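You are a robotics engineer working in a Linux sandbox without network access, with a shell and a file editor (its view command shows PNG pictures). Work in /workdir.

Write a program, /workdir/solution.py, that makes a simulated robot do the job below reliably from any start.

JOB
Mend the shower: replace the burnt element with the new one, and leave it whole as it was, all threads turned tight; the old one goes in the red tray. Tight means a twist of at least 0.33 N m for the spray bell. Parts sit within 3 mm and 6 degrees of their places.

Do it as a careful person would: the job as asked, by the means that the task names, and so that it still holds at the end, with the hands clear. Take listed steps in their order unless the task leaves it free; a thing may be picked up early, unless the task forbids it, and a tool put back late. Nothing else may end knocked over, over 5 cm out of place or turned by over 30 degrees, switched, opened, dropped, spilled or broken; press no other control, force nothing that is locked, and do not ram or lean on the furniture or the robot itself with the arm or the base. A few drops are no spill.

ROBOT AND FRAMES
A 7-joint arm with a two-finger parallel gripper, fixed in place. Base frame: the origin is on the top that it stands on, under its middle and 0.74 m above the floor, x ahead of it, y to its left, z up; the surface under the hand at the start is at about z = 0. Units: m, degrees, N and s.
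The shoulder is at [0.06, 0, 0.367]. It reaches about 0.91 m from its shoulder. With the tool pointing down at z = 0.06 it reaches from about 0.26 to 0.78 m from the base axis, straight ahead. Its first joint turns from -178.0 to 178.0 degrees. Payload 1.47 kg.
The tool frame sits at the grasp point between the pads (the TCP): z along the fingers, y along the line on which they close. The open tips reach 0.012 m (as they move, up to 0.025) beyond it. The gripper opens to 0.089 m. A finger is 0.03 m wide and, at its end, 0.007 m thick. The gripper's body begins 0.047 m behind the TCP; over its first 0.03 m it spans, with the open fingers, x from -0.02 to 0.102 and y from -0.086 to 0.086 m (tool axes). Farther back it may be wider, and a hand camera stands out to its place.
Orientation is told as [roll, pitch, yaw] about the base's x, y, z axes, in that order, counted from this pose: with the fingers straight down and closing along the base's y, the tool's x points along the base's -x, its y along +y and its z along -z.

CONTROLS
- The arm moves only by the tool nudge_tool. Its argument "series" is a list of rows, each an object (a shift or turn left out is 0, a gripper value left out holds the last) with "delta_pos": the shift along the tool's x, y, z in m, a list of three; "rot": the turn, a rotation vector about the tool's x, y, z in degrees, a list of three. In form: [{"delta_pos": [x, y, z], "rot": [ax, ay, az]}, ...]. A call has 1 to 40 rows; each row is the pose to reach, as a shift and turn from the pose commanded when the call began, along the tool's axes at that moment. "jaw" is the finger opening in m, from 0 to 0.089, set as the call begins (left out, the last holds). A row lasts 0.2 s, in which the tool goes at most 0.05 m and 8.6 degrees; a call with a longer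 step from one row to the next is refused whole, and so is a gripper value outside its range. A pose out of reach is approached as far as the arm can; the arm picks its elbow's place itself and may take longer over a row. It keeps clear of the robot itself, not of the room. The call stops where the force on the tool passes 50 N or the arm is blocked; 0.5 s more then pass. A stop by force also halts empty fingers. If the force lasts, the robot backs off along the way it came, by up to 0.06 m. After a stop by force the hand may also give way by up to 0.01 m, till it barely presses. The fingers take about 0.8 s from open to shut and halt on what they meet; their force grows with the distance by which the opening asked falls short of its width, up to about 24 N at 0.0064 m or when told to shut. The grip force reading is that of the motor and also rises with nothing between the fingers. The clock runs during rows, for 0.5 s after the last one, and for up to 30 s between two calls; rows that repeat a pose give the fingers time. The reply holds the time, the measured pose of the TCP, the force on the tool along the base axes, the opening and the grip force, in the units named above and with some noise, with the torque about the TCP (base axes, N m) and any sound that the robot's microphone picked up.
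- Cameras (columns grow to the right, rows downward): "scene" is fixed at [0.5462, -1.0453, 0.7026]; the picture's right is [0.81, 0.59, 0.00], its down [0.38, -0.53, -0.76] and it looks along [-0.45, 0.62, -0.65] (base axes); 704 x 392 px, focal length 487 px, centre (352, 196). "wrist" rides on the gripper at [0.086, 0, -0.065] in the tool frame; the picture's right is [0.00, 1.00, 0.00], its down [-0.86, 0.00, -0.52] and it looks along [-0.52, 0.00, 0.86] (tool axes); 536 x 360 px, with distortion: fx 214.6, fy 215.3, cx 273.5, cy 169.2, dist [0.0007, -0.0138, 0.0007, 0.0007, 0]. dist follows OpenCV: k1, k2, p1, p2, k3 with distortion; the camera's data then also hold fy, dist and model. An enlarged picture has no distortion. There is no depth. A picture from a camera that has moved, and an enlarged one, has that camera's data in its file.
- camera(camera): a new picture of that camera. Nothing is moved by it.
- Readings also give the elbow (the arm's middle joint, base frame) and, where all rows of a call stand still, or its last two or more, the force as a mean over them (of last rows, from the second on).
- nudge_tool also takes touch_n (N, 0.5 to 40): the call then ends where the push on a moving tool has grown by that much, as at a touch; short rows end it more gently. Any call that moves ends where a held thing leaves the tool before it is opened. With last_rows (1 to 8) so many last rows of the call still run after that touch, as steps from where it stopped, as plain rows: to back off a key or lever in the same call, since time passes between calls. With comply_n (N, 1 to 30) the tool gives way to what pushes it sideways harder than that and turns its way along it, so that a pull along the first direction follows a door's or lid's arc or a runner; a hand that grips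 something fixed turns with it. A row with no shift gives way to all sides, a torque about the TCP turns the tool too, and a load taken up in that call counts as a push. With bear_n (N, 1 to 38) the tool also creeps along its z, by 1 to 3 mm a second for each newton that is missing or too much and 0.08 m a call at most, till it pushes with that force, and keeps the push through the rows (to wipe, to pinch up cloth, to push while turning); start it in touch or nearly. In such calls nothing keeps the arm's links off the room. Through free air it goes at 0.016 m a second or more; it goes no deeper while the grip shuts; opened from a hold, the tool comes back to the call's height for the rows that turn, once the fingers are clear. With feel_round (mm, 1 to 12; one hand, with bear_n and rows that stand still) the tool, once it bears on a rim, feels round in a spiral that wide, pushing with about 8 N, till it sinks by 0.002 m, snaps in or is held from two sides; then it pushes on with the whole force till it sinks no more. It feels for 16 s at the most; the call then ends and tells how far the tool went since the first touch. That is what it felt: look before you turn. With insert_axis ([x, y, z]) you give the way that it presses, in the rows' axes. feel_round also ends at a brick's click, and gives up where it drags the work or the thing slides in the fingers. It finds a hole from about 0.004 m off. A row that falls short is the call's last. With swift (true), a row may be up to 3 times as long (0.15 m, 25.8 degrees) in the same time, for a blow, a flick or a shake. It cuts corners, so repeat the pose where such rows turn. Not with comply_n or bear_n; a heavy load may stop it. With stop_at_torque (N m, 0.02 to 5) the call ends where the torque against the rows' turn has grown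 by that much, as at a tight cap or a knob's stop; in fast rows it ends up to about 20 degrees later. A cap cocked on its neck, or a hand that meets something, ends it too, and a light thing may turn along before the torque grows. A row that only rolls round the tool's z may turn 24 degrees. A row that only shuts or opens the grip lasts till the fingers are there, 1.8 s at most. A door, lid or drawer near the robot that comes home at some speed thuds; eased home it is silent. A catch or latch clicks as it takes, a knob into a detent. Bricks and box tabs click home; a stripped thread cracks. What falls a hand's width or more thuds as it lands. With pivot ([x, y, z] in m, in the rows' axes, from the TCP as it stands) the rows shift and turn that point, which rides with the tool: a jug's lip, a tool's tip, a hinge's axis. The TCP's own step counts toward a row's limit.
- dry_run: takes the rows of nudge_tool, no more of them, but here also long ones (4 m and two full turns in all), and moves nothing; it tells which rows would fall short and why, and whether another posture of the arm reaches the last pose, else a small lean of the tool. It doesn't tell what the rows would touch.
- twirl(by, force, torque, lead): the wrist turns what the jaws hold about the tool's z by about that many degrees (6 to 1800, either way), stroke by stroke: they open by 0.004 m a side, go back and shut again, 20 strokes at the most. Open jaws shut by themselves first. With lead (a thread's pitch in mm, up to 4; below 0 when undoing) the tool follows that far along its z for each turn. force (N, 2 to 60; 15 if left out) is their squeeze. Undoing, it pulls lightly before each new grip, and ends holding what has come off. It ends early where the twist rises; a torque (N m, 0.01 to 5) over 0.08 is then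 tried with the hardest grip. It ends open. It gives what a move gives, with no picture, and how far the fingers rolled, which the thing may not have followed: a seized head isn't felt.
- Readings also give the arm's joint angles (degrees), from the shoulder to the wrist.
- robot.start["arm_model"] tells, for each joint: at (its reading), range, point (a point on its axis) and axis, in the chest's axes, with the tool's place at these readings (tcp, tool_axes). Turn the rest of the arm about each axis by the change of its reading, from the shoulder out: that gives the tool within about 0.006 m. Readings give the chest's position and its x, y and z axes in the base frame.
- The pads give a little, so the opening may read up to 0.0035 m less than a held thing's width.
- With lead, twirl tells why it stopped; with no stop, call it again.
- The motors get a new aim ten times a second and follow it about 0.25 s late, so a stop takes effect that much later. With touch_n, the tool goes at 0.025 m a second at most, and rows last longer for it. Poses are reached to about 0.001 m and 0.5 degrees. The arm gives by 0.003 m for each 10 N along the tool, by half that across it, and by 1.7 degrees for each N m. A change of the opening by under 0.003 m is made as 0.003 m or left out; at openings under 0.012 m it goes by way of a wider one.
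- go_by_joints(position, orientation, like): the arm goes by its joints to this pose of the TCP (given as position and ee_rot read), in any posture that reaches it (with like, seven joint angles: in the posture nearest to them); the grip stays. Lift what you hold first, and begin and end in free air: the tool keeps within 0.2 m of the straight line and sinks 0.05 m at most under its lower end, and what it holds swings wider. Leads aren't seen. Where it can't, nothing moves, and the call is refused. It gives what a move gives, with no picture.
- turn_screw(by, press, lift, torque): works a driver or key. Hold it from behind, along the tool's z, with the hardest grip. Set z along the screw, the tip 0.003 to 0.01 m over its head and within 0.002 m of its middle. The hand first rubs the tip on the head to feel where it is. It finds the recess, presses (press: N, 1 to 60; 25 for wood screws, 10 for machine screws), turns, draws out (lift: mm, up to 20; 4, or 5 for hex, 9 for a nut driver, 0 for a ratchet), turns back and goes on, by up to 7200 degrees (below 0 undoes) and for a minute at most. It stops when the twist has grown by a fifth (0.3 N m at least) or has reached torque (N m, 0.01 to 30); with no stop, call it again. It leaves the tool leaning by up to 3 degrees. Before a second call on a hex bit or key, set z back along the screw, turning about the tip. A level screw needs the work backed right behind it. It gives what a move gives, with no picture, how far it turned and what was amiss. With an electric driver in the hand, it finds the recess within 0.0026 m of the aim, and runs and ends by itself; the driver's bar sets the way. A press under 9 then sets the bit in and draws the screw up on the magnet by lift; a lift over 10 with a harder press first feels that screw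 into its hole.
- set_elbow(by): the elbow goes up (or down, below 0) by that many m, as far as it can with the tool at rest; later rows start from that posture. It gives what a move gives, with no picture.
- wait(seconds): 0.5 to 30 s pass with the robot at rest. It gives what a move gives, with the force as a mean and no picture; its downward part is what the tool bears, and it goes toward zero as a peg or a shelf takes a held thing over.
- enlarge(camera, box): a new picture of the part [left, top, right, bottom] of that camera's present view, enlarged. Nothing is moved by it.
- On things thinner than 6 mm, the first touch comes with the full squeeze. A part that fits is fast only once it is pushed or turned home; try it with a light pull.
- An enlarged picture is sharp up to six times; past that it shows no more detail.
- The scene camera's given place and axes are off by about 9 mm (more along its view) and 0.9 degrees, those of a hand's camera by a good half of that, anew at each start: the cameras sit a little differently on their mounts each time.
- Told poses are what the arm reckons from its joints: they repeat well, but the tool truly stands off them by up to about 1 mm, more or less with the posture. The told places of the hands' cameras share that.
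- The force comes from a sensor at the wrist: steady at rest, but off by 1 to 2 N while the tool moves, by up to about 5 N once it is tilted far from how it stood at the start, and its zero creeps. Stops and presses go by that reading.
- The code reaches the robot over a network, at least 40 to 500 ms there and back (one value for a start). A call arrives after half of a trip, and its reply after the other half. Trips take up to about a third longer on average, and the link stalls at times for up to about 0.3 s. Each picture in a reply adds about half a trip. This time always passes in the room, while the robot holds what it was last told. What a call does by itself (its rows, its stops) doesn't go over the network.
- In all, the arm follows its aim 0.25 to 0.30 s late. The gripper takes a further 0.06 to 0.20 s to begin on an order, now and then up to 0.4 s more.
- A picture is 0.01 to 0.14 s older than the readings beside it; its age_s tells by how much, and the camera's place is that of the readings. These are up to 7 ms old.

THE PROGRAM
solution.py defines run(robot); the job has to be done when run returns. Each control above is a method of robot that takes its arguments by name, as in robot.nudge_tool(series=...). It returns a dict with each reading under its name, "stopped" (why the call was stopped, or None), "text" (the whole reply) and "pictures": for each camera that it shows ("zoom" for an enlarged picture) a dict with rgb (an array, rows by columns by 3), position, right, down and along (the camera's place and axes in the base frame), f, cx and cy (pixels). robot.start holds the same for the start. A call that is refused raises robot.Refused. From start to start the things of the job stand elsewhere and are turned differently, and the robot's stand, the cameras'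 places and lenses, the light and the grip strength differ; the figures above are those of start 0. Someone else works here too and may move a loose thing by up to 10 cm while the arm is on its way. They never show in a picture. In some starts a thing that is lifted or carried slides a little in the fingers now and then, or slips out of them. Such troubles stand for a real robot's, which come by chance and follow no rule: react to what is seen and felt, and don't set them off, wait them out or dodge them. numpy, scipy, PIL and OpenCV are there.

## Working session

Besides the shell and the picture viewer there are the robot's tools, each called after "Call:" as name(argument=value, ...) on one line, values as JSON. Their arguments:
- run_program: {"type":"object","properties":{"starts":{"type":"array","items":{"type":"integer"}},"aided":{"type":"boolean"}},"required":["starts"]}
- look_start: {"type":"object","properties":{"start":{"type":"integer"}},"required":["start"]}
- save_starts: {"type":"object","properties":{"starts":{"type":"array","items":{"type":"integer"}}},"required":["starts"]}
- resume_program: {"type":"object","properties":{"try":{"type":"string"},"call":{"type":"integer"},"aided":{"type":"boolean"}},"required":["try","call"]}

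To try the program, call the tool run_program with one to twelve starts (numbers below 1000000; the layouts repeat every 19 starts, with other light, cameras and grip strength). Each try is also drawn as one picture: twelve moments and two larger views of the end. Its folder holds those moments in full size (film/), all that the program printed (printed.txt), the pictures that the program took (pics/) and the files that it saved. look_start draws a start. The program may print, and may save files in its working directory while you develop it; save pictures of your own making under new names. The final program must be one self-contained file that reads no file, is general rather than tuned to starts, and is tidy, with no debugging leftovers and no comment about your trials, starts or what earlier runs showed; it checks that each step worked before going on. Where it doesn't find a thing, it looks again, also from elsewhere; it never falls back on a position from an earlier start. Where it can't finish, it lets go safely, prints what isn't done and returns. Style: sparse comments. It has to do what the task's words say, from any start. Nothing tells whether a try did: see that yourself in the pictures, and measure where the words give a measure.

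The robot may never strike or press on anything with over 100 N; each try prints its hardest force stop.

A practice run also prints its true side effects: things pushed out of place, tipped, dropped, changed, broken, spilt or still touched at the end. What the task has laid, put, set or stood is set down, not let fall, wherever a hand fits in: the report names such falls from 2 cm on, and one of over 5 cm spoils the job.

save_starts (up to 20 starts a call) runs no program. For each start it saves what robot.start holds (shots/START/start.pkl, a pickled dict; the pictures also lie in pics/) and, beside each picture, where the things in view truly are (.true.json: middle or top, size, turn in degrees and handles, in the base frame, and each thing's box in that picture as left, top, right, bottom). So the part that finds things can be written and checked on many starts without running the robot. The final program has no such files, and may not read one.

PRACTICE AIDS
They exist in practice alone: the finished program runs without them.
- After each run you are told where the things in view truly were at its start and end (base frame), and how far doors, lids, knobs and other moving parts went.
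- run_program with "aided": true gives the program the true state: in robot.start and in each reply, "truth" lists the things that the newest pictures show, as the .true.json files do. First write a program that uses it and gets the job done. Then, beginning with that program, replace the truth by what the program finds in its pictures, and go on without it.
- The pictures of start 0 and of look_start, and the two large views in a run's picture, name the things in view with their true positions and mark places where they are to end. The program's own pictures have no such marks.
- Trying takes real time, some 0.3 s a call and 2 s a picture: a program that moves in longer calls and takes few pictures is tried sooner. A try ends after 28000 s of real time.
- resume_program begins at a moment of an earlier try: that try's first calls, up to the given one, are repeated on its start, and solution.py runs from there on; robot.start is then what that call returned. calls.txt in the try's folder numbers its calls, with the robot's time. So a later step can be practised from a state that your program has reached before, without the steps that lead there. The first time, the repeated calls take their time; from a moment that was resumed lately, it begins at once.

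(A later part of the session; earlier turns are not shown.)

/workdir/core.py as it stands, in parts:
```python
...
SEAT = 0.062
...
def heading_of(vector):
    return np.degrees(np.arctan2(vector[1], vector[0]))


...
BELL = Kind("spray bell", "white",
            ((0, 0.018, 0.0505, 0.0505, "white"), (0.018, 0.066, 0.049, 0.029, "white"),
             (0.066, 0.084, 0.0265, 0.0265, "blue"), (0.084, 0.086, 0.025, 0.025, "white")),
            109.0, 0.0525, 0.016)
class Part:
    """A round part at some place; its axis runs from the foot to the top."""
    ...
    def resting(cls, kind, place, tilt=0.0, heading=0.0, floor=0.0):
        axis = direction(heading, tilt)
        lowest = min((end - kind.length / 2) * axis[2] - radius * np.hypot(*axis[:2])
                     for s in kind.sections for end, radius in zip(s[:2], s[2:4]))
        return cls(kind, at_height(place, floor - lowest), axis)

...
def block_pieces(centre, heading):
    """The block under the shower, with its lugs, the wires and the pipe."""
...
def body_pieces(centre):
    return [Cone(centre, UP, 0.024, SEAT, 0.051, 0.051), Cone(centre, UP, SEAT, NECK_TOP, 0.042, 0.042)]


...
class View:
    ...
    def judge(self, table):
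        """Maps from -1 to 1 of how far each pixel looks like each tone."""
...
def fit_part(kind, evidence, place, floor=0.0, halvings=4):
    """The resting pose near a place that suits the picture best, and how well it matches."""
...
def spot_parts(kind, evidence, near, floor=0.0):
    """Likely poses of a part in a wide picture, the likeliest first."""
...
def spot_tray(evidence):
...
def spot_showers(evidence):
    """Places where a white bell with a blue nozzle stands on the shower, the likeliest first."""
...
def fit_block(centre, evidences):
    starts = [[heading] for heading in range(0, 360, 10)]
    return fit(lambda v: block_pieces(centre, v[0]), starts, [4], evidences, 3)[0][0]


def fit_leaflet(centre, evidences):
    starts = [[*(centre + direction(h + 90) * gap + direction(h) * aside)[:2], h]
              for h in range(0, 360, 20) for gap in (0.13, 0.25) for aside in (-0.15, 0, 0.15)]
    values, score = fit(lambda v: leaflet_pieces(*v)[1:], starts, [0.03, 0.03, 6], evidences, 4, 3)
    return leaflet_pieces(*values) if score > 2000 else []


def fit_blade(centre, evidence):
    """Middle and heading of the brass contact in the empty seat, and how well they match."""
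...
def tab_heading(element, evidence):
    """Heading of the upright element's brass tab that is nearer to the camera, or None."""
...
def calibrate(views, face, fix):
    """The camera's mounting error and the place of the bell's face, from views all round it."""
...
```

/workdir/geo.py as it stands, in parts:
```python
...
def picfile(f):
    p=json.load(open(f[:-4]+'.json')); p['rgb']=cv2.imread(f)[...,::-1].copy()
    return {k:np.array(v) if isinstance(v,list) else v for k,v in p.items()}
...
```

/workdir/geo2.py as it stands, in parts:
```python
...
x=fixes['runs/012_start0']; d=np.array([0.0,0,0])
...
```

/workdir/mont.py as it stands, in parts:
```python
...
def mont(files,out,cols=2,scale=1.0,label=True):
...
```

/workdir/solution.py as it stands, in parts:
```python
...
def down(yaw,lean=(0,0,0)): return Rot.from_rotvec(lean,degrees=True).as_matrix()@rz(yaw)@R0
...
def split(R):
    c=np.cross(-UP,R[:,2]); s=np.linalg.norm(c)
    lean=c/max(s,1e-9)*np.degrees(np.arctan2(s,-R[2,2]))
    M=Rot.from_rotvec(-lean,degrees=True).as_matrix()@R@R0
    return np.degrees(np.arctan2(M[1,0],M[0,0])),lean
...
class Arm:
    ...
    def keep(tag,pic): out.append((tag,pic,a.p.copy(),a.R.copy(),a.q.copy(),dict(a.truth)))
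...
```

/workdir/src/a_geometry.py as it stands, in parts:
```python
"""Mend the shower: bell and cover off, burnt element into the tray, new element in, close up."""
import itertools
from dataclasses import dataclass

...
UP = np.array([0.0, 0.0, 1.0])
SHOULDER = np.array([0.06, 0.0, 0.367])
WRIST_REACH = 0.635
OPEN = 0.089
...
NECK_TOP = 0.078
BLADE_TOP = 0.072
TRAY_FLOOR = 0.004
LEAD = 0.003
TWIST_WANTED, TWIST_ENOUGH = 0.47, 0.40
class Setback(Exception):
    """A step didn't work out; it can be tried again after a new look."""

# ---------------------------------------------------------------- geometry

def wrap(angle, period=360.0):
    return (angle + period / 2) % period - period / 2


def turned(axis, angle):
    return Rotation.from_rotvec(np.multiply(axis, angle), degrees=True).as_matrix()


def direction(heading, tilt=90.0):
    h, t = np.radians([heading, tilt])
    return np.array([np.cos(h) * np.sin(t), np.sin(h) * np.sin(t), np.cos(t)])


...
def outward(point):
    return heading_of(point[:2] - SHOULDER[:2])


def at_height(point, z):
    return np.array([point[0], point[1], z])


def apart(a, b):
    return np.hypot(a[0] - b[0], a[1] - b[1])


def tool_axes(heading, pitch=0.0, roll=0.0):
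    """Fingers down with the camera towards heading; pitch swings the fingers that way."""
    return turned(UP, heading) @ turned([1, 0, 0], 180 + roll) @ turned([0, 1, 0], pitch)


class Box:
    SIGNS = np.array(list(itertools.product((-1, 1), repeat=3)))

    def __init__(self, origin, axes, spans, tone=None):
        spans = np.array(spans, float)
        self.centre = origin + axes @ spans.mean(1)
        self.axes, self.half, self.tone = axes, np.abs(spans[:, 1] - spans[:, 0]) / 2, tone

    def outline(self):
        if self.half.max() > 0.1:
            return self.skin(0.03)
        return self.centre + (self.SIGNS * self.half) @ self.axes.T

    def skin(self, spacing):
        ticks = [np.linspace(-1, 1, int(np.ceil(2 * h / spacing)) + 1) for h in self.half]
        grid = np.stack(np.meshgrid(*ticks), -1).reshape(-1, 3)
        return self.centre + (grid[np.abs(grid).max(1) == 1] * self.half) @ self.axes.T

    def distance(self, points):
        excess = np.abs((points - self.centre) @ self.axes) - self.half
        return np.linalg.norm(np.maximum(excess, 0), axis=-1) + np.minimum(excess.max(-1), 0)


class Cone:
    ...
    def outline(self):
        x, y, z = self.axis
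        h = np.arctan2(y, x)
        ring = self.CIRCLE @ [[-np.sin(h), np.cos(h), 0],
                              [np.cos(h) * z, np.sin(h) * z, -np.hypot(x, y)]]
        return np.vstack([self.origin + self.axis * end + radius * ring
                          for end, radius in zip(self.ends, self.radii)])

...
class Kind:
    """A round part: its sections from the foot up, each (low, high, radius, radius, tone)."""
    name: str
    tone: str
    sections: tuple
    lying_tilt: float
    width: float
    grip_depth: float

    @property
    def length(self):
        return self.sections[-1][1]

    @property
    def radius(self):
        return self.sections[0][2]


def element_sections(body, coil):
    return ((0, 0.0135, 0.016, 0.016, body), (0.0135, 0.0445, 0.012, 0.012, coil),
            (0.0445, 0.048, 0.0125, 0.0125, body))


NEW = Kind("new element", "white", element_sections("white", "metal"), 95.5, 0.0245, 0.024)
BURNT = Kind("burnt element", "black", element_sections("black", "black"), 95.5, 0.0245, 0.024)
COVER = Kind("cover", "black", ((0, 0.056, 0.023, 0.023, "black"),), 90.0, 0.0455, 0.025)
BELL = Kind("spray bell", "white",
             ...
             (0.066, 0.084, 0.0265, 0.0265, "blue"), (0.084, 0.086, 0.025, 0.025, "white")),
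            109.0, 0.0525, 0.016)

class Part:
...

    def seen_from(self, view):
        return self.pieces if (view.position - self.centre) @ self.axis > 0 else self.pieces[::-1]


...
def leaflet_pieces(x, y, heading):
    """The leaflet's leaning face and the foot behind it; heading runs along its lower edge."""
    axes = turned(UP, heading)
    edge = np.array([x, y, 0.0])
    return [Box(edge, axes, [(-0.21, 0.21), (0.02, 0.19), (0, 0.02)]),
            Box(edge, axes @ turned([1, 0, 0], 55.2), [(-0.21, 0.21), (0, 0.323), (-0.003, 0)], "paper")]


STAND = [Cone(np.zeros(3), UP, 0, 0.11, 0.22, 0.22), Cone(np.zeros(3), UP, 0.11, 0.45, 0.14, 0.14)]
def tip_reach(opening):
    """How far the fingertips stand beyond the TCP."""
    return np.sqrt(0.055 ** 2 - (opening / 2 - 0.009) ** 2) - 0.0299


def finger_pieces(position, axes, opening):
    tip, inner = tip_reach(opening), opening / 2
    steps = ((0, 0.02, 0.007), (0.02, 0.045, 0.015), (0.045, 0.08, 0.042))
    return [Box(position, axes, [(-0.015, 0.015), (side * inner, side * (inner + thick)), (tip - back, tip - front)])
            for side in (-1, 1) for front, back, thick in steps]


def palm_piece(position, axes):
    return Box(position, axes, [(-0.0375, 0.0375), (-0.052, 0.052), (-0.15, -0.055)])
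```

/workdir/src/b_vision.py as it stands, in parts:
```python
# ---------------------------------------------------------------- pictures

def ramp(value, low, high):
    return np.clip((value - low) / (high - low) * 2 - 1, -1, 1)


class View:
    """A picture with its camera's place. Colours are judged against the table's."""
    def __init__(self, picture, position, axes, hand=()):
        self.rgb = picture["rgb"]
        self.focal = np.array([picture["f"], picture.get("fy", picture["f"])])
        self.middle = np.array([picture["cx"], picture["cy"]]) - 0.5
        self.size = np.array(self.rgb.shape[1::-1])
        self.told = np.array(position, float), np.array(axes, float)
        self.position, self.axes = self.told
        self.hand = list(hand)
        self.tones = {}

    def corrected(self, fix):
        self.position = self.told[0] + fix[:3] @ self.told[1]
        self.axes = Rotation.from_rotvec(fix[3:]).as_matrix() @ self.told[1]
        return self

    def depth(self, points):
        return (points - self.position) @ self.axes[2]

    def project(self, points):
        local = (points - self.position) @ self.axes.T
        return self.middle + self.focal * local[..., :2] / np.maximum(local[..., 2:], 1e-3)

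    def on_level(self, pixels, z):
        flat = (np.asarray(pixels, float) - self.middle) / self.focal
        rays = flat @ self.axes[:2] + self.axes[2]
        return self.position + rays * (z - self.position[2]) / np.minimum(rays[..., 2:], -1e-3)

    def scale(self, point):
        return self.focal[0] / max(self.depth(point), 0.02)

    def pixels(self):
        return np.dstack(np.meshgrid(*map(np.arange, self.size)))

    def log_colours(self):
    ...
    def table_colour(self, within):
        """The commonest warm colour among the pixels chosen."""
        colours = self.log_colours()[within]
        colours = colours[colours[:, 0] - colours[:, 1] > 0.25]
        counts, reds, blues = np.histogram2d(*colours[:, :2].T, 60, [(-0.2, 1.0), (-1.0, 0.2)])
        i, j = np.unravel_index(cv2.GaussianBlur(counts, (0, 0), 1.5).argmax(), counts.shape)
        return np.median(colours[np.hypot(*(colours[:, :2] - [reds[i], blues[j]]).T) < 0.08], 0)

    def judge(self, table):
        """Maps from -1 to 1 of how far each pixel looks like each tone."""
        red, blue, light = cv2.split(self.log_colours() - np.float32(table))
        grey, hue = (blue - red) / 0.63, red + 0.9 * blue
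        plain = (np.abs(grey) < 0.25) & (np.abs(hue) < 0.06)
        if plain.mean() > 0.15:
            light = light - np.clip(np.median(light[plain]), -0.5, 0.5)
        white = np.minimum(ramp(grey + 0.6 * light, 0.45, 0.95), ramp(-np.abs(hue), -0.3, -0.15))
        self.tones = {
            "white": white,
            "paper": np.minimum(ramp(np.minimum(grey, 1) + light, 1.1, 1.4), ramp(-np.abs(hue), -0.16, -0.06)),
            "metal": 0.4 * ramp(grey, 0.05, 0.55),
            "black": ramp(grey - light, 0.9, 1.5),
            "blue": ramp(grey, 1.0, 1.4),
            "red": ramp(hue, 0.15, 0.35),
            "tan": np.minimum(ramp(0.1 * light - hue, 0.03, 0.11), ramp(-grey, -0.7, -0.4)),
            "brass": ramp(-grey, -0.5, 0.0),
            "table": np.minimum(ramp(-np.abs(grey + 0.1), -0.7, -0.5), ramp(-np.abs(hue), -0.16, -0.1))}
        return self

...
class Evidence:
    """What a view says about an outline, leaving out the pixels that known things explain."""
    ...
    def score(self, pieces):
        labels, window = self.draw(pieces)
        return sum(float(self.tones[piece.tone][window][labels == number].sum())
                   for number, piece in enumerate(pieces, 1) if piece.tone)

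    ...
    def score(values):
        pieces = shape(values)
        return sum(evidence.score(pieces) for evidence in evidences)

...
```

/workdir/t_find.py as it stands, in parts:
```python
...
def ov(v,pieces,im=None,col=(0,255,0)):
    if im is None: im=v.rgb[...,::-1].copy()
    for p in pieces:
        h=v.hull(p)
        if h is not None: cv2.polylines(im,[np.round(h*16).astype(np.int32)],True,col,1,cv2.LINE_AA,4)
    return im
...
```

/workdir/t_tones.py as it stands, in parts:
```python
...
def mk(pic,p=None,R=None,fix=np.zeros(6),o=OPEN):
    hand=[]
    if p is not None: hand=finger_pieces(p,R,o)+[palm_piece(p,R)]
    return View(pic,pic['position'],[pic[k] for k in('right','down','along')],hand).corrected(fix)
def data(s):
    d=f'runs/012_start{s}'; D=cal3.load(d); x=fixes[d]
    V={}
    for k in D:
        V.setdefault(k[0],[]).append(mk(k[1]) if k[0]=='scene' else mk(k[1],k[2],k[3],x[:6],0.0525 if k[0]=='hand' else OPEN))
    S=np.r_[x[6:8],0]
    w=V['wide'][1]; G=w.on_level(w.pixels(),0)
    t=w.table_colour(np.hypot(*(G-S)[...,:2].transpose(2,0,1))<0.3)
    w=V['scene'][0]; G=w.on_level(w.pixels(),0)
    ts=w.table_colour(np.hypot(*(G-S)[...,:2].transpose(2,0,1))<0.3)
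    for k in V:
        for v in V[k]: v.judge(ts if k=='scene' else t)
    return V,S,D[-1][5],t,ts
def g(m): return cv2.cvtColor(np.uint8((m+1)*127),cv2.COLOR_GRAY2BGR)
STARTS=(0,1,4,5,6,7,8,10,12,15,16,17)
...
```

View /workdir/v/a.png

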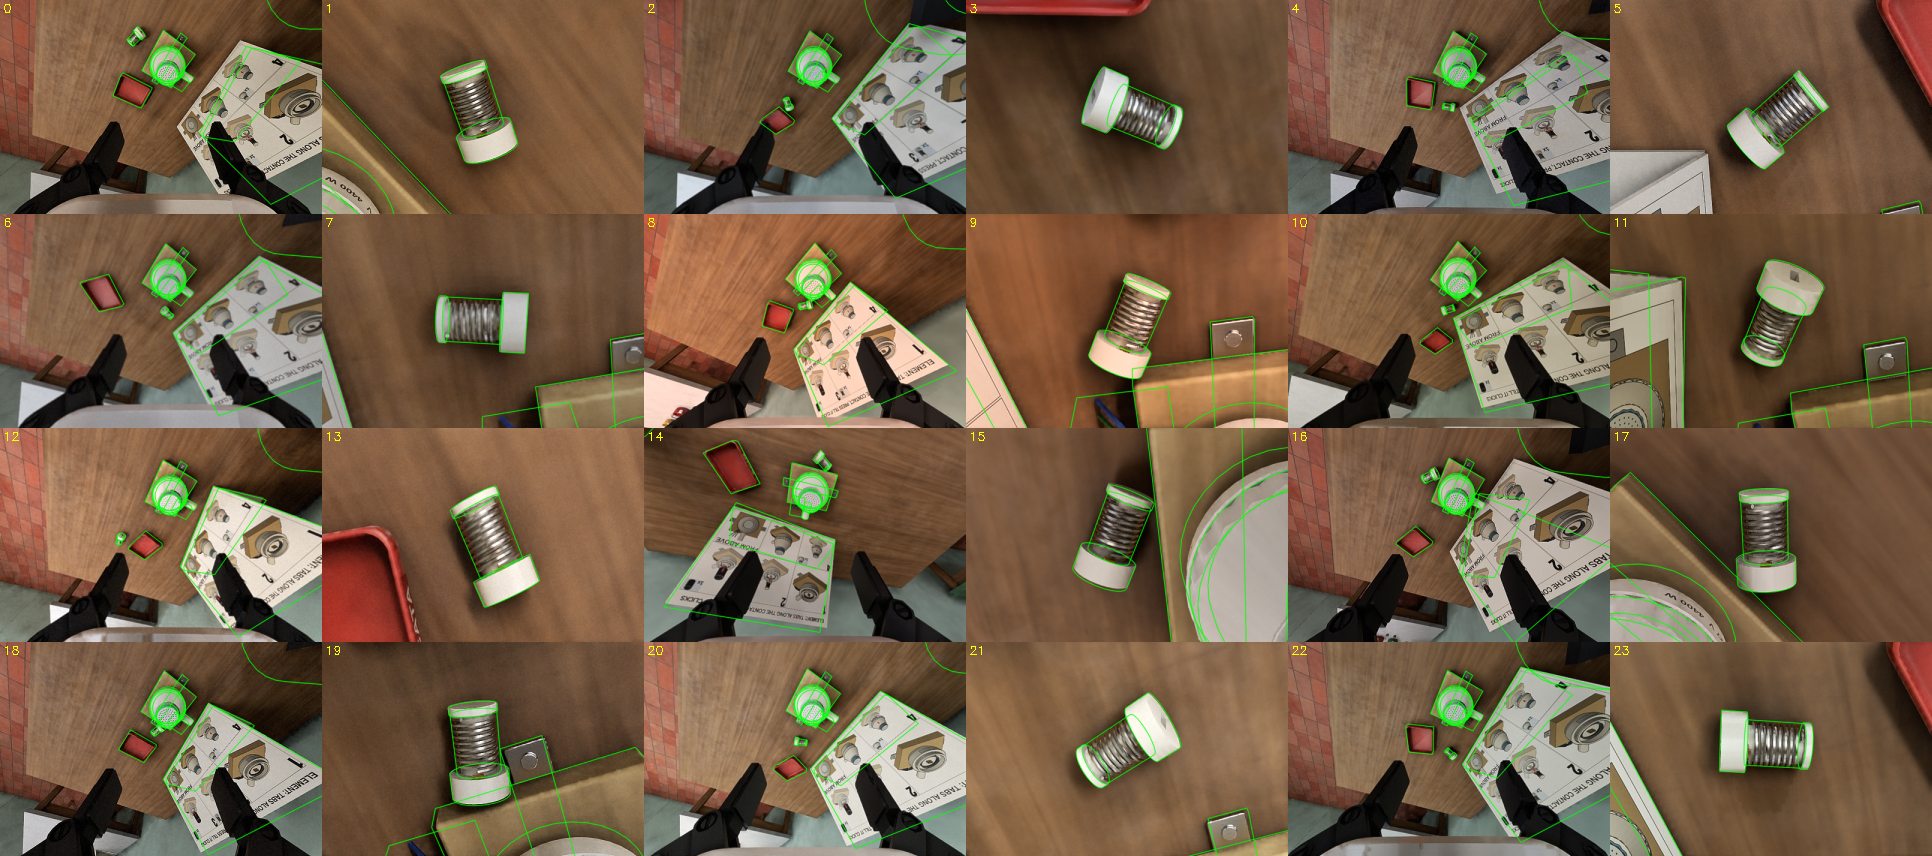

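```bash
cd /workdir && python3 - <<'E'
s=open('src/b_vision.py').read()
s=s.replace('''            "paper": np.minimum(ramp(np.minimum(grey, 1) + light, 1.1, 1.4), ramp(-np.abs(hue), -0.16, -0.06)),
''','''            "paper": np.maximum(cv2.morphologyEx(paper, cv2.MORPH_CLOSE, np.ones((5, 5))), -0.3),
''').replace('''        self.tones = {
            "white": white,''','''        paper = np.minimum(ramp(np.minimum(grey, 1) + light, 1.1, 1.4), ramp(-np.abs(hue), -0.16, -0.06))
        self.tones = {
            "white": white,''')
open('src/b_vision.py','w').write(s)
s=open('src/c_find.py').read()
s=s.replace("evidences, 4, 3)","evidences, 4, 5)")
open('src/c_find.py','w').write(s)
E
cat src/[abc]_*.py > core.py
cat > t_leaf.py <<'E'
from t_find import *
ims=[]
for s in STARTS:
    V,S,T,t,ts=data(s); t0=time.time()
    known=body_pieces(S)+Part.resting(BELL,S,floor=SEAT).pieces
    E=[Evidence(v,known) for v in V['wide']]
    h=fit_block(S,E); known+=block_pieces(S,h)
    E=[Evidence(v,known) for v in V['wide']]
    L=fit_leaflet(S,E)
    TL=T.get('shower leaflet')
    print(s,L[1].centre,heading_of(L[1].axes[:,0]),[int(e.score(L[1:])) for e in E],TL and (TL['centre'],TL['yaw']),time.time()-t0)
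    ims+=[ov(V['wide'][0],L),ov(V['wide'][1],L)]
mont(ims,'v/a.png',6,0.6)
E
python3 t_leaf.py
```

```text
0 [ 0.416 -0.313  0.132] -41.99999999999999 [18319, 26090, 0] ([0.427, -0.304, 0.133], -38.0) 0.670957088470459
1 [ 0.346 -0.155  0.132] -36.25 [25297, 30448, 0] ([0.352, -0.143, 0.133], -40.0) 0.7204501628875732
4 [ 0.362 -0.267  0.132] -64.75 [15091, 28397, 1029] ([0.357, -0.264, 0.133], -61.0) 0.7326514720916748
5 [ 0.413 -0.222  0.132] -51.250000000000036 [21792, 32027, 19] ([0.418, -0.216, 0.133], -49.0) 0.6595721244812012
6 [ 0.54  -0.332  0.132] -35.49999999999999 [18166, 34865, 3633] ([0.544, -0.327, 0.133], -35.0) 0.6688363552093506
7 [ 0.453 -0.293  0.132] -62.75000000000003 [18382, 31942, 1570] ([0.452, -0.289, 0.133], -61.0) 0.7599945068359375
8 [0.544 0.027 0.132] 14.749999999999982 [18483, 30350, 1185] ([0.542, 0.033, 0.133], 16.0) 0.6904137134552002
10 [0.698 0.066 0.132] -148.0 [18876, 24417, 9865] ([0.704, 0.048, 0.133], -143.0) 0.6671633720397949
12 [ 0.319 -0.329  0.132] -45.49999999999998 [22255, 32607, 2404] ([0.33, -0.315, 0.133], -46.0) 0.7198543548583984
15 [ 0.469 -0.315  0.132] -33.0 [17213, 30623, 1667] ([0.47, -0.315, 0.133], -33.0) 0.726069450378418
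16 [0.569 0.019 0.132] -1.7500000000000002 [19789, 30816, 0] ([0.571, 0.021, 0.133], -2.0) 0.6550400257110596
17 [ 0.329 -0.276  0.132] -42.500000000000014 [21616, 31007, 1617] ([0.337, -0.268, 0.133], -41.0) 0.6232008934020996
```

View /workdir/v/a.png

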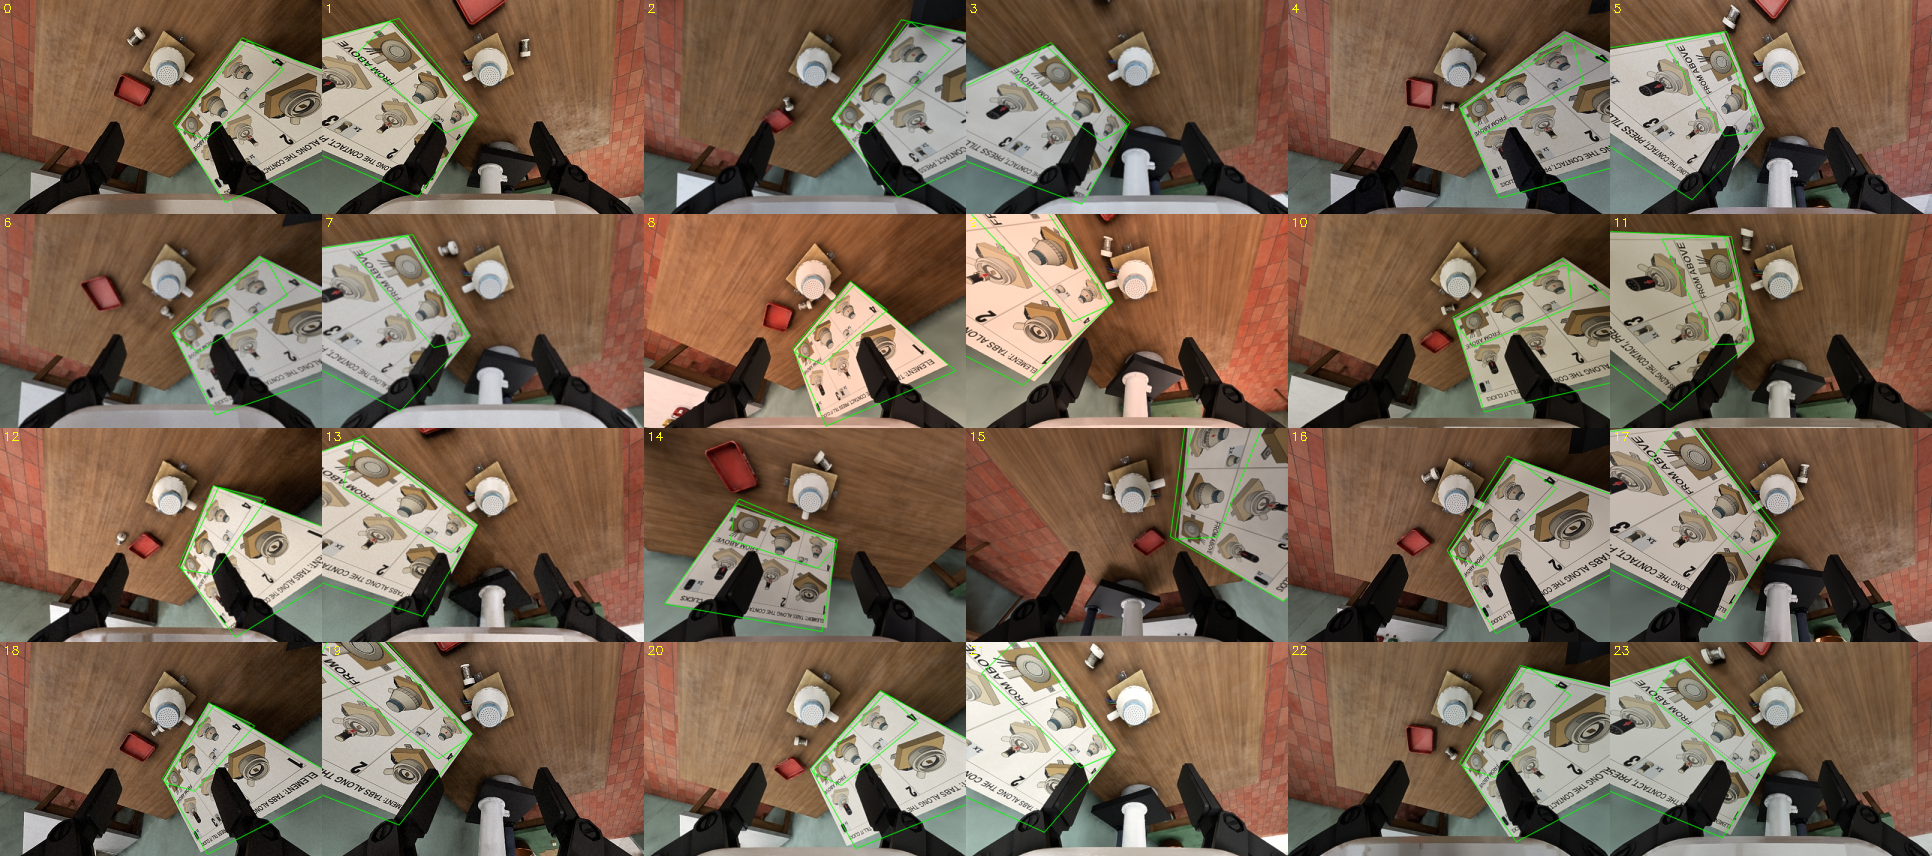

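```bash
cd /workdir && cat > t_leaf2.py <<'E'
from t_find import *
for s in STARTS[:8]:
    V,S,T,t,ts=data(s); t0=time.time()
    known=body_pieces(S)+Part.resting(BELL,S,floor=SEAT).pieces
    known+=block_pieces(S,T['spray bell']['yaw'])
    E=[Evidence(v,known) for v in V['wide']]
    for e in E: e.tones['paper']=np.where(e.tones['table']>0.9,-1,e.tones['paper'])
    TL=T['shower leaflet']; h=TL['yaw']; c=np.array(TL['centre'])-direction(h+90)*0.0965
    def shape(v):
        return [Box(np.r_[v[:2],0],turned(UP,v[2])@turned([1,0,0],v[3]),[(-v[5],v[5]),(0,v[4]),(-0.003,0)],'paper')]
    v,sc=fit(shape,[[c[0],c[1],h,55.2,0.323,0.21]],[0.004,0.004,1,1,0.004,0.004],E,3)
    print(s,turned(UP,h)[:2,:2].T@(v[:2]-c[:2])*1000,v[2]-h,v[3:],TL['size'])
E
python3 t_leaf2.py
```

```text
0 [0.345 2.807] -0.25 [61.2    0.303  0.21 ] [0.42, 0.193, 0.265]
1 [-1.039  4.35 ] -0.25 [62.2    0.303  0.211] [0.42, 0.193, 0.265]
4 [3.688 2.529] -1.0 [60.95   0.303  0.206] [0.42, 0.193, 0.265]
5 [-0.853  2.067] -0.25 [59.95   0.304  0.212] [0.42, 0.193, 0.265]
6 [2.457 1.721] 0.25 [60.7    0.304  0.212] [0.42, 0.193, 0.265]
7 [1.454 2.624] 0.0 [61.95   0.303  0.21 ] [0.42, 0.193, 0.265]
8 [1.103 3.845] 0.5 [60.95   0.304  0.212] [0.42, 0.193, 0.265]
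10 [-0.59   4.201] -0.75 [60.95   0.303  0.211] [0.42, 0.193, 0.265]
```

```bash
cd /workdir && sed -i 's/turned(\[1, 0, 0\], 55.2), \[(-0.21, 0.21), (0, 0.323)/turned([1, 0, 0], 61), [(-0.21, 0.21), (0, 0.304)/' src/a_geometry.py && cat src/[abc]_*.py > core.py && python3 t_leaf.py && cat > t_small.py <<'E'
from t_find import *
import geo2
V,S,T,t,ts=data(0)
def v0(f):
    p=geo2.picfile(f); p['position']=p['position']+geo2.off; return mk(p,fix=geo2.x[:6]).judge(t)
ims=[]
for f in ('runs/007_start0/pics/102_zoom.png','runs/007_start0/pics/105_zoom.png'):
    v=v0(f); e=Evidence(v); c,h,m=fit_blade(S,e); print('blade',(c-S)*1000,h,m); ims+=[g(v.tones['brass'])]
v=v0('runs/009_start0/pics/138_zoom.png'); e=Evidence(v); p,m=fit_part(NEW,e,np.array([-0.055,-0.56,0])); print(p.centre,p.tilt,m,tab_heading(p,e),heading_of(v.position-p.foot))
ims+=[ov(v,p.pieces),g(v.tones['white']),g(v.tones['brass']),g(v.tones['metal'])]
for f in ('runs/005_start0/pics/038_zoom.png','runs/006_start0/pics/072_zoom.png'):
    v=v0(f); ims+=[g(v.tones['black'])]
v=v0('runs/010_start0/pics/146_zoom.png'); ims+=[v.rgb[...,::-1],g(v.tones['white']),g(v.tones['brass']),g(v.tones['black'])]
mont(ims,'v/a.png',4,0.8)
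E
python3 t_small.py
```

```text
0 [ 0.416 -0.32   0.132] -37.99999999999999 [18806, 26951, 0] ([0.427, -0.304, 0.133], -38.0) 0.6877782344818115
1 [ 0.34  -0.159  0.132] -39.25000000000002 [25795, 31118, 0] ([0.352, -0.143, 0.133], -40.0) 0.5988748073577881
4 [ 0.341 -0.274  0.132] -62.75000000000003 [15292, 29219, 1112] ([0.357, -0.264, 0.133], -61.0) 0.7451291084289551
5 [ 0.403 -0.228  0.132] -49.499999999999986 [22513, 32434, 157] ([0.418, -0.216, 0.133], -49.0) 0.6700234413146973
6 [ 0.533 -0.343  0.132] -35.00000000000003 [18926, 35827, 3825] ([0.544, -0.327, 0.133], -35.0) 0.6979324817657471
7 [ 0.436 -0.301  0.132] -60.500000000000014 [19030, 32486, 1731] ([0.452, -0.289, 0.133], -61.0) 0.7328922748565674
8 [0.545 0.015 0.132] 15.749999999999996 [19021, 30988, 1182] ([0.542, 0.033, 0.133], 16.0) 0.7862980365753174
10 [0.693 0.062 0.132] -144.0 [19796, 25001, 10366] ([0.704, 0.048, 0.133], -143.0) 0.7094130516052246
12 [ 0.316 -0.33   0.132] -46.50000000000002 [23328, 33489, 3133] ([0.33, -0.315, 0.133], -46.0) 0.8064515590667725
15 [ 0.459 -0.329  0.132] -30.749999999999982 [18189, 31301, 1691] ([0.47, -0.315, 0.133], -33.0) 0.7513012886047363
16 [0.572 0.001 0.132] -1.7500000000000002 [20935, 31205, 0] ([0.571, 0.021, 0.133], -2.0) 0.6536731719970703
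17 [ 0.323 -0.282  0.132] -41.000000000000014 [22410, 32171, 2062] ([0.337, -0.268, 0.133], -41.0) 0.7141158580780029
[ 0.001  0.001 -0.   ]
blade [-0.6 -0.2  0. ] 135.0 0.9513051509857178
blade [ 0.  -0.4  0. ] 133.5 0.8782486915588379
[-0.057 -0.559  0.024] 0.0 0.784354567527771 5.95079513186612 -1.54920486813388
```

View /workdir/v/a.png

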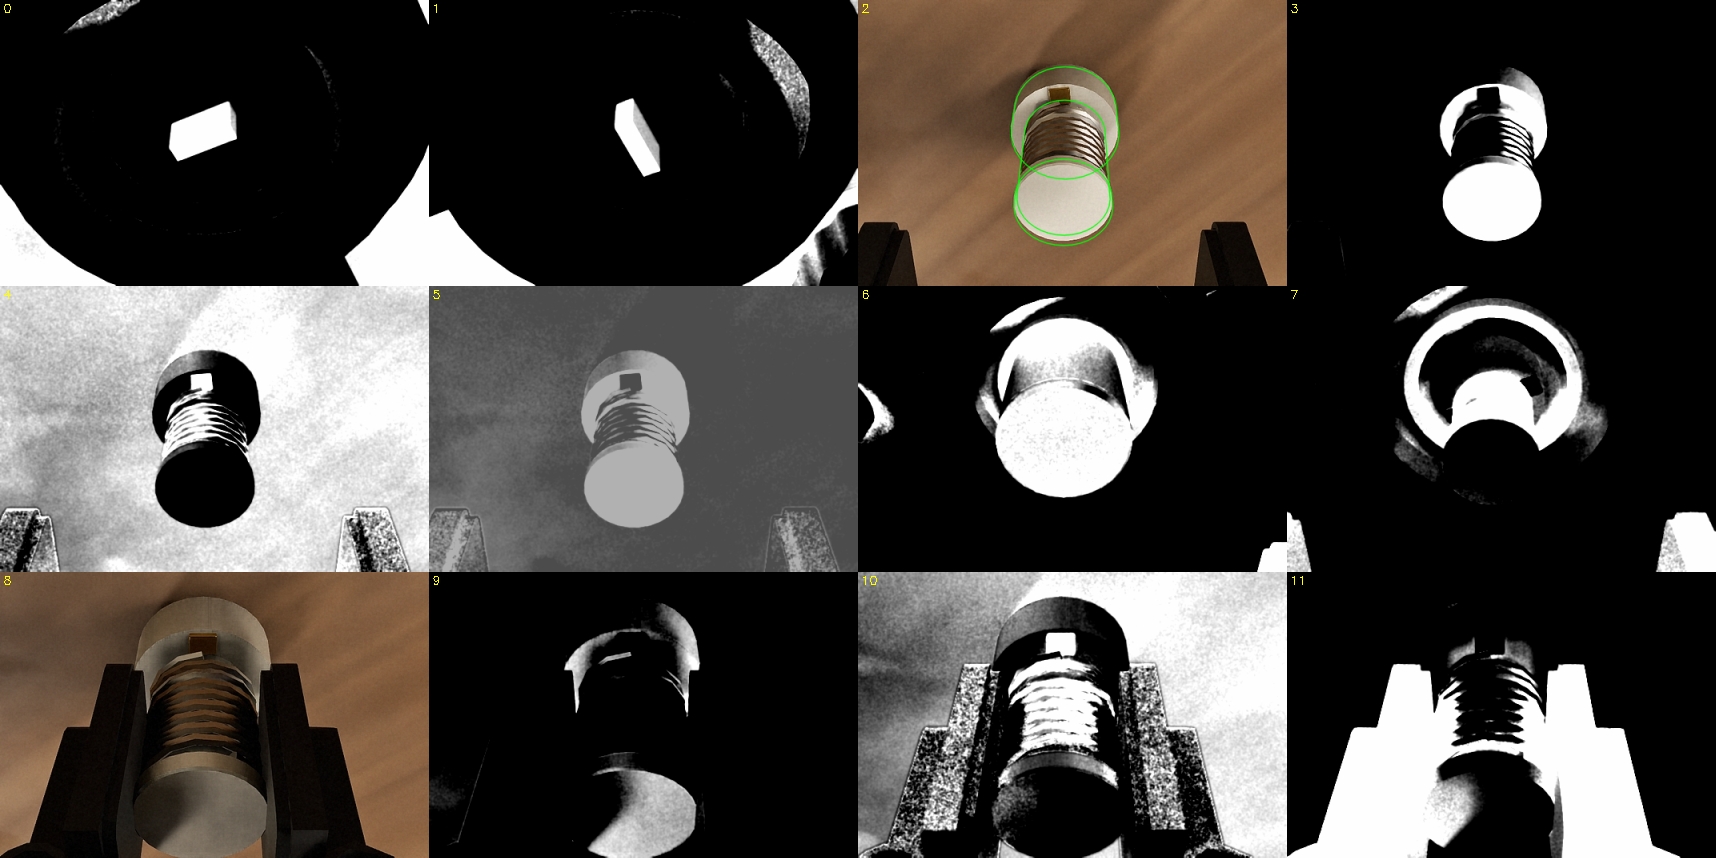

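```bash
cd /workdir && python3 - <<'E'
s=open('src/b_vision.py').read()
a=s.index("        if plain.mean() > 0.15:"); b=s.index('            "blue": ramp')
s=s[:a]+'''        if plain.mean() > 0.15:
            light = light - np.clip(np.median(light[plain]), -0.5, 0.5)
            grey = grey - np.median(grey[plain])
        pale = np.minimum(ramp(grey, 0.15, 0.5), ramp(-np.abs(hue), -0.3, -0.15))
        bright = np.minimum(ramp(grey + 0.6 * light, 0.45, 0.95), pale)
        black = ramp(grey - light, 0.9, 1.5)
        paper = np.minimum(ramp(np.minimum(grey, 1) + light, 1.1, 1.4), ramp(-np.abs(hue), -0.16, -0.06))
        self.tones = {
            "white": np.minimum(0.65 * pale + 0.35 * bright, ramp(light, -1.3, -0.7)),
            "paper": np.maximum(cv2.morphologyEx(paper, cv2.MORPH_CLOSE, np.ones((5, 5))), -0.3),
            "metal": 0.2 + 0.3 * pale - 0.1,
            "black": black,
            "charred": np.maximum(black, np.minimum(pale, ramp(-light, -0.4, 0.0))),
'''.replace("0.2 + 0.3 * pale - 0.1","0.1 + 0.3 * pale")+s[b:]
open('src/b_vision.py','w').write(s)
s=open('src/a_geometry.py').read()
s=s.replace('Kind("burnt element", "black", element_sections("black", "black")','Kind("burnt element", "charred", element_sections("charred", "charred")')
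s=s.replace('''    def seen_from(self, view):''','''    def carried(self, start, end):
        """Where the part is once the hand that holds it has gone from one pose to another."""
        turn = end[1] @ start[1].T
        return Part(self.kind, end[0] + turn @ (self.centre - start[0]), turn @ self.axis)

    def seen_from(self, view):''')
s=s.replace('''class Box:
''','''def lean_and_heading(axes):
    """Splits the tool's axes into a lean (a rotation vector) and the heading it has when upright."""
    pivot = np.cross(-UP, axes[:, 2])
    size = np.linalg.norm(pivot)
    lean = pivot / max(size, 1e-9) * np.degrees(np.arctan2(size, -axes[2, 2]))
    return lean, heading_of(turned(lean, -1) @ axes[:, 0])


def spin_of(position, axes):
    """How far the wrist is turned from the middle of its range."""
    return wrap(lean_and_heading(axes)[1] - outward(position))


def angle_between(a, b):
    return np.degrees(np.arccos(np.clip((np.trace(a.T @ b) - 1) / 2, -1, 1)))


class Box:
''')
open('src/a_geometry.py','w').write(s)
E
cat > src/d_arm.py <<'E'
# ---------------------------------------------------------------- the arm

EYE = np.array([0.086, 0.0, -0.065])
EYE_AXES = np.array([[0, 1, 0], [-1, 0, 0], [0, 0, 1.0]]) @ turned([0, 1, 0], 31.15)
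ORIGIN = np.zeros(3), np.eye(3)


@functools.cache
def hand_points(opening):
    """Points on the hand in the tool frame, and the margin that each is to keep."""
    fingers = np.vstack([piece.skin(0.008) for piece in finger_pieces(*ORIGIN, opening)])
    body = np.vstack([piece.skin(0.018) for piece in (
        palm_piece(*ORIGIN),
        Box(*ORIGIN, [(0.04, 0.103), (-0.025, 0.025), (-0.1, -0.05)]),
        Box(*ORIGIN, [(-0.04, 0.04), (-0.04, 0.04), (-0.27, -0.15)]))])
    return np.vstack([fingers, body]), np.r_[np.zeros(len(fingers)), np.full(len(body), 0.005)]


def forearm(position, axes):
    """Points from the wrist joint to the elbow, or None if the pose is out of reach."""
    flange = position - 0.247 * axes[:, 2]
    inward = SHOULDER - flange
    inward -= axes[:, 2] * (inward @ axes[:, 2])
    wrist = flange + 0.076 * inward / np.linalg.norm(inward)
    span = np.linalg.norm(wrist - SHOULDER)
    if not 0.22 < span < WRIST_REACH or apart(position, SHOULDER) < 0.24:
        return None
    ahead = (wrist - SHOULDER) / span
    above = UP - ahead * ahead[2]
    along = (span ** 2 + 0.298 ** 2 - 0.351 ** 2) / (2 * span)
    elbow = SHOULDER + ahead * along + above / np.linalg.norm(above) * np.sqrt(0.298 ** 2 - along ** 2)
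    return np.linspace(wrist, elbow, 8)


def distance_to(pieces, points):
    return np.min([piece.distance(points) for piece in pieces], 0)


def clearance(pose, opening, obstacles, part=None):
    """The least gap between the obstacles and the arm with the part that it holds; -1 out of reach."""
    links = forearm(*pose)
    points, margins = hand_points(round(opening, 3))
    points = pose[0] + points @ pose[1].T
    if links is None or points[:, 2].min() < 0.002:
        return -1.0
    cargo = [piece.outline()[::2] for piece in part.pieces] if part else []
    points = np.vstack([points, links[:5], *cargo])
    margins = np.r_[margins, np.full(5, 0.065), np.zeros(sum(map(len, cargo)))]
    return float((distance_to(obstacles + STAND, points) - margins).min())


def path(start, end, step=0.035, turn=8.0, spin=None):
    """Poses along a straight line on which the wrist stays within its range."""
    (lean0, heading0), (lean1, _) = lean_and_heading(start[1]), lean_and_heading(end[1])
    spin0 = spin_of(*start) if spin is None else spin
    swing = wrap(outward(end[0]) - outward(start[0])) + spin_of(*end) - spin0
    count = int(max(np.linalg.norm(end[0] - start[0]) / step, np.hypot(swing, np.linalg.norm(lean1 - lean0)) / turn)) + 1
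    return [(start[0] + (end[0] - start[0]) * t, turned(lean0 + (lean1 - lean0) * t, 1) @ tool_axes(heading0 + swing * t))
            for t in np.arange(1, count + 1) / count]


class Arm:
    def __init__(self, robot):
        self.robot = robot
        self.cargo = None
        self.fix = np.zeros(6)
        self.table = None
        self.read(robot.start)
        self.lens = robot.start["pictures"]["wrist"]

    def read(self, reply):
        self.position = np.array(reply["position"], float)
        self.axes = Rotation.from_euler("xyz", reply["ee_rot"], degrees=True).as_matrix() @ np.diag([-1.0, 1, -1])
        self.force = np.array(reply.get("mean force", reply["wrist_force"]), float)
        self.twist = reply["torque"][2]
        self.opening = reply["opening"]
        self.last_joint = reply["joint angles"][6]
        self.stopped = reply["stopped"]
        self.text = reply["text"]

    @property
    def pose(self):
        return self.position, self.axes

    @property
    def spin(self):
        return wrap(spin_of(*self.pose) + self.last_joint) - self.last_joint

    def held(self, pose=None):
        return self.cargo and self.cargo.carried(ORIGIN, pose or self.pose)

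    def nudge(self, steps, rest=1, **options):
        """Runs (shift, turn) rows; raises if the arm is stopped unasked or loses what it holds."""
        rows = [{"delta_pos": list(map(float, shift)), "rot": list(map(float, turn))} for shift, turn in steps]
        width = self.opening
        self.read(self.robot.nudge_tool(series=rows + rows[-1:] * rest, **options))
        if self.cargo and (self.opening < width - 0.006 or "left" in (self.stopped or "")):
            raise Slipped(f"the {self.cargo.kind.name} slipped out of the fingers")
        if self.stopped and not options:
            raise Setback(f"the arm was stopped: {self.stopped}")

    def follow(self, poses, **options):
        for first in range(0, len(poses), 20):
            start, axes = self.pose
            self.nudge([((position - start) @ axes, Rotation.from_matrix(axes.T @ turn).as_rotvec(degrees=True))
                        for position, turn in poses[first:first + 20]], **options)
            if self.stopped:
                return
        if np.linalg.norm(self.position - poses[-1][0]) > 0.025:
            raise Setback("the arm fell short of its goal")

    def move(self, pose, step=0.035, **options):
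        self.follow(path(self.pose, pose, step, spin=self.spin), **options)

    def settle(self, pose, tolerance=0.0004):
        for _ in range(4):
            if np.linalg.norm(self.position - pose[0]) < tolerance and angle_between(self.axes, pose[1]) < 0.4:
                return
            self.move(pose)

    def shift(self, vector, step=0.02, rest=1, **options):
        count = int(np.linalg.norm(vector) / step) + 1
        self.nudge([(vector @ self.axes * i / count, np.zeros(3)) for i in range(1, count + 1)], rest, **options)

    def feel(self, vector, force=3.0):
        """Goes on by the vector till something is touched; tells whether it was."""
        self.shift(vector, 0.003, rest=0, touch_n=force)
        return bool(self.stopped)

    def roll(self, angle, per_row=20.0, lead=0.0, **options):
        """Turns clockwise as seen from above, sinking by the lead with each turn."""
        count = int(np.ceil(abs(angle) / per_row))
        self.nudge([(UP * lead * a / 360, UP * a) for a in np.arange(1, count + 1) * angle / count], **options)

    def rest(self):
        self.shift(np.zeros(3))

    def jaw(self, opening):
        self.cargo = None
        self.shift(np.zeros(3), rest=0, jaw=float(np.clip(opening, 0, OPEN)))

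    def grip(self, part, width):
        self.jaw(0)
        if abs(self.opening - width) > 0.004:
            self.jaw(width + 0.025)
            raise Setback(f"the fingers didn't close on the {part.kind.name}")
        self.cargo = part.carried(self.pose, ORIGIN)

    def view(self, picture):
        axes = np.array([picture[name] for name in ("right", "down", "along")], float)
        position = self.position + EYE @ EYE_AXES.T @ axes
        hand = finger_pieces(*self.pose, self.opening) + [palm_piece(*self.pose)]
        return View(picture, position, axes, hand + (self.held().pieces if self.cargo else [])).corrected(self.fix)

    def look(self, point=None, size=None):
        """The wrist camera's whole view, or the part round a point that is size metres high."""
        whole = np.array(self.lens["rgb"].shape[1::-1])
        low, high = np.zeros(2), whole
        if point is not None:
            eye = View(self.lens, self.position + self.axes @ EYE, EYE_AXES @ self.axes.T).corrected(self.fix)
            half = np.minimum(size / 2 * eye.scale(point) * whole / whole[1], whole / 2)
            middle = np.clip(eye.project(point), half, whole - half)
            low, high = middle - half, middle + half
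        reply = self.robot.enlarge(camera="wrist", box=[int(round(x)) for x in (*low, *high)])
        view = self.view(reply["pictures"]["zoom"])
        return view if self.table is None else view.judge(self.table)


def scene_view(picture):
    view = View(picture, picture["position"], [picture[name] for name in ("right", "down", "along")])
    return view.judge(view.table_colour(view.within_reach()))


E
cat > src/e_job.py <<'E'
# ---------------------------------------------------------------- grasps

@dataclass
class Grasp:
    pose: tuple
    width: float
    cost: float
    opening: float = 0.0
    then: tuple = None

    def __post_init__(self):
        self.opening = self.opening or min(self.width + 0.02, OPEN)

    def backed(self, distance):
        return self.pose[0] - distance * self.pose[1][:, 2], self.pose[1]


def pinch(tips, axes, width):
    """The pose that puts the middle between the fingertips at a point."""
    return tips - tip_reach(width) * axes[:, 2], axes


def leaning(point, heading, lean):
    """Fingers down, but swung away from the robot by lean to reach farther."""
    return turned(direction(outward(point) - 90), lean) @ tool_axes(heading)


def top_grasp(part, heading, cost=0.0):
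    kind = part.kind
    return Grasp(pinch(part.top - kind.grip_depth * UP, tool_axes(heading), kind.width), kind.width, cost)


def loose_grasps(part):
    """Ways to take a part as it lies or stands, to put it down the same way up."""
    kind, heading = part.kind, heading_of(part.axis)
    if not 30 < part.tilt < 150:
        tips = part.centre + (kind.length / 2 - kind.grip_depth) * UP
        ways = [(tips, outward(tips) + spin, kind.width, 0.0) for spin in range(-150, 151, 30)]
    else:
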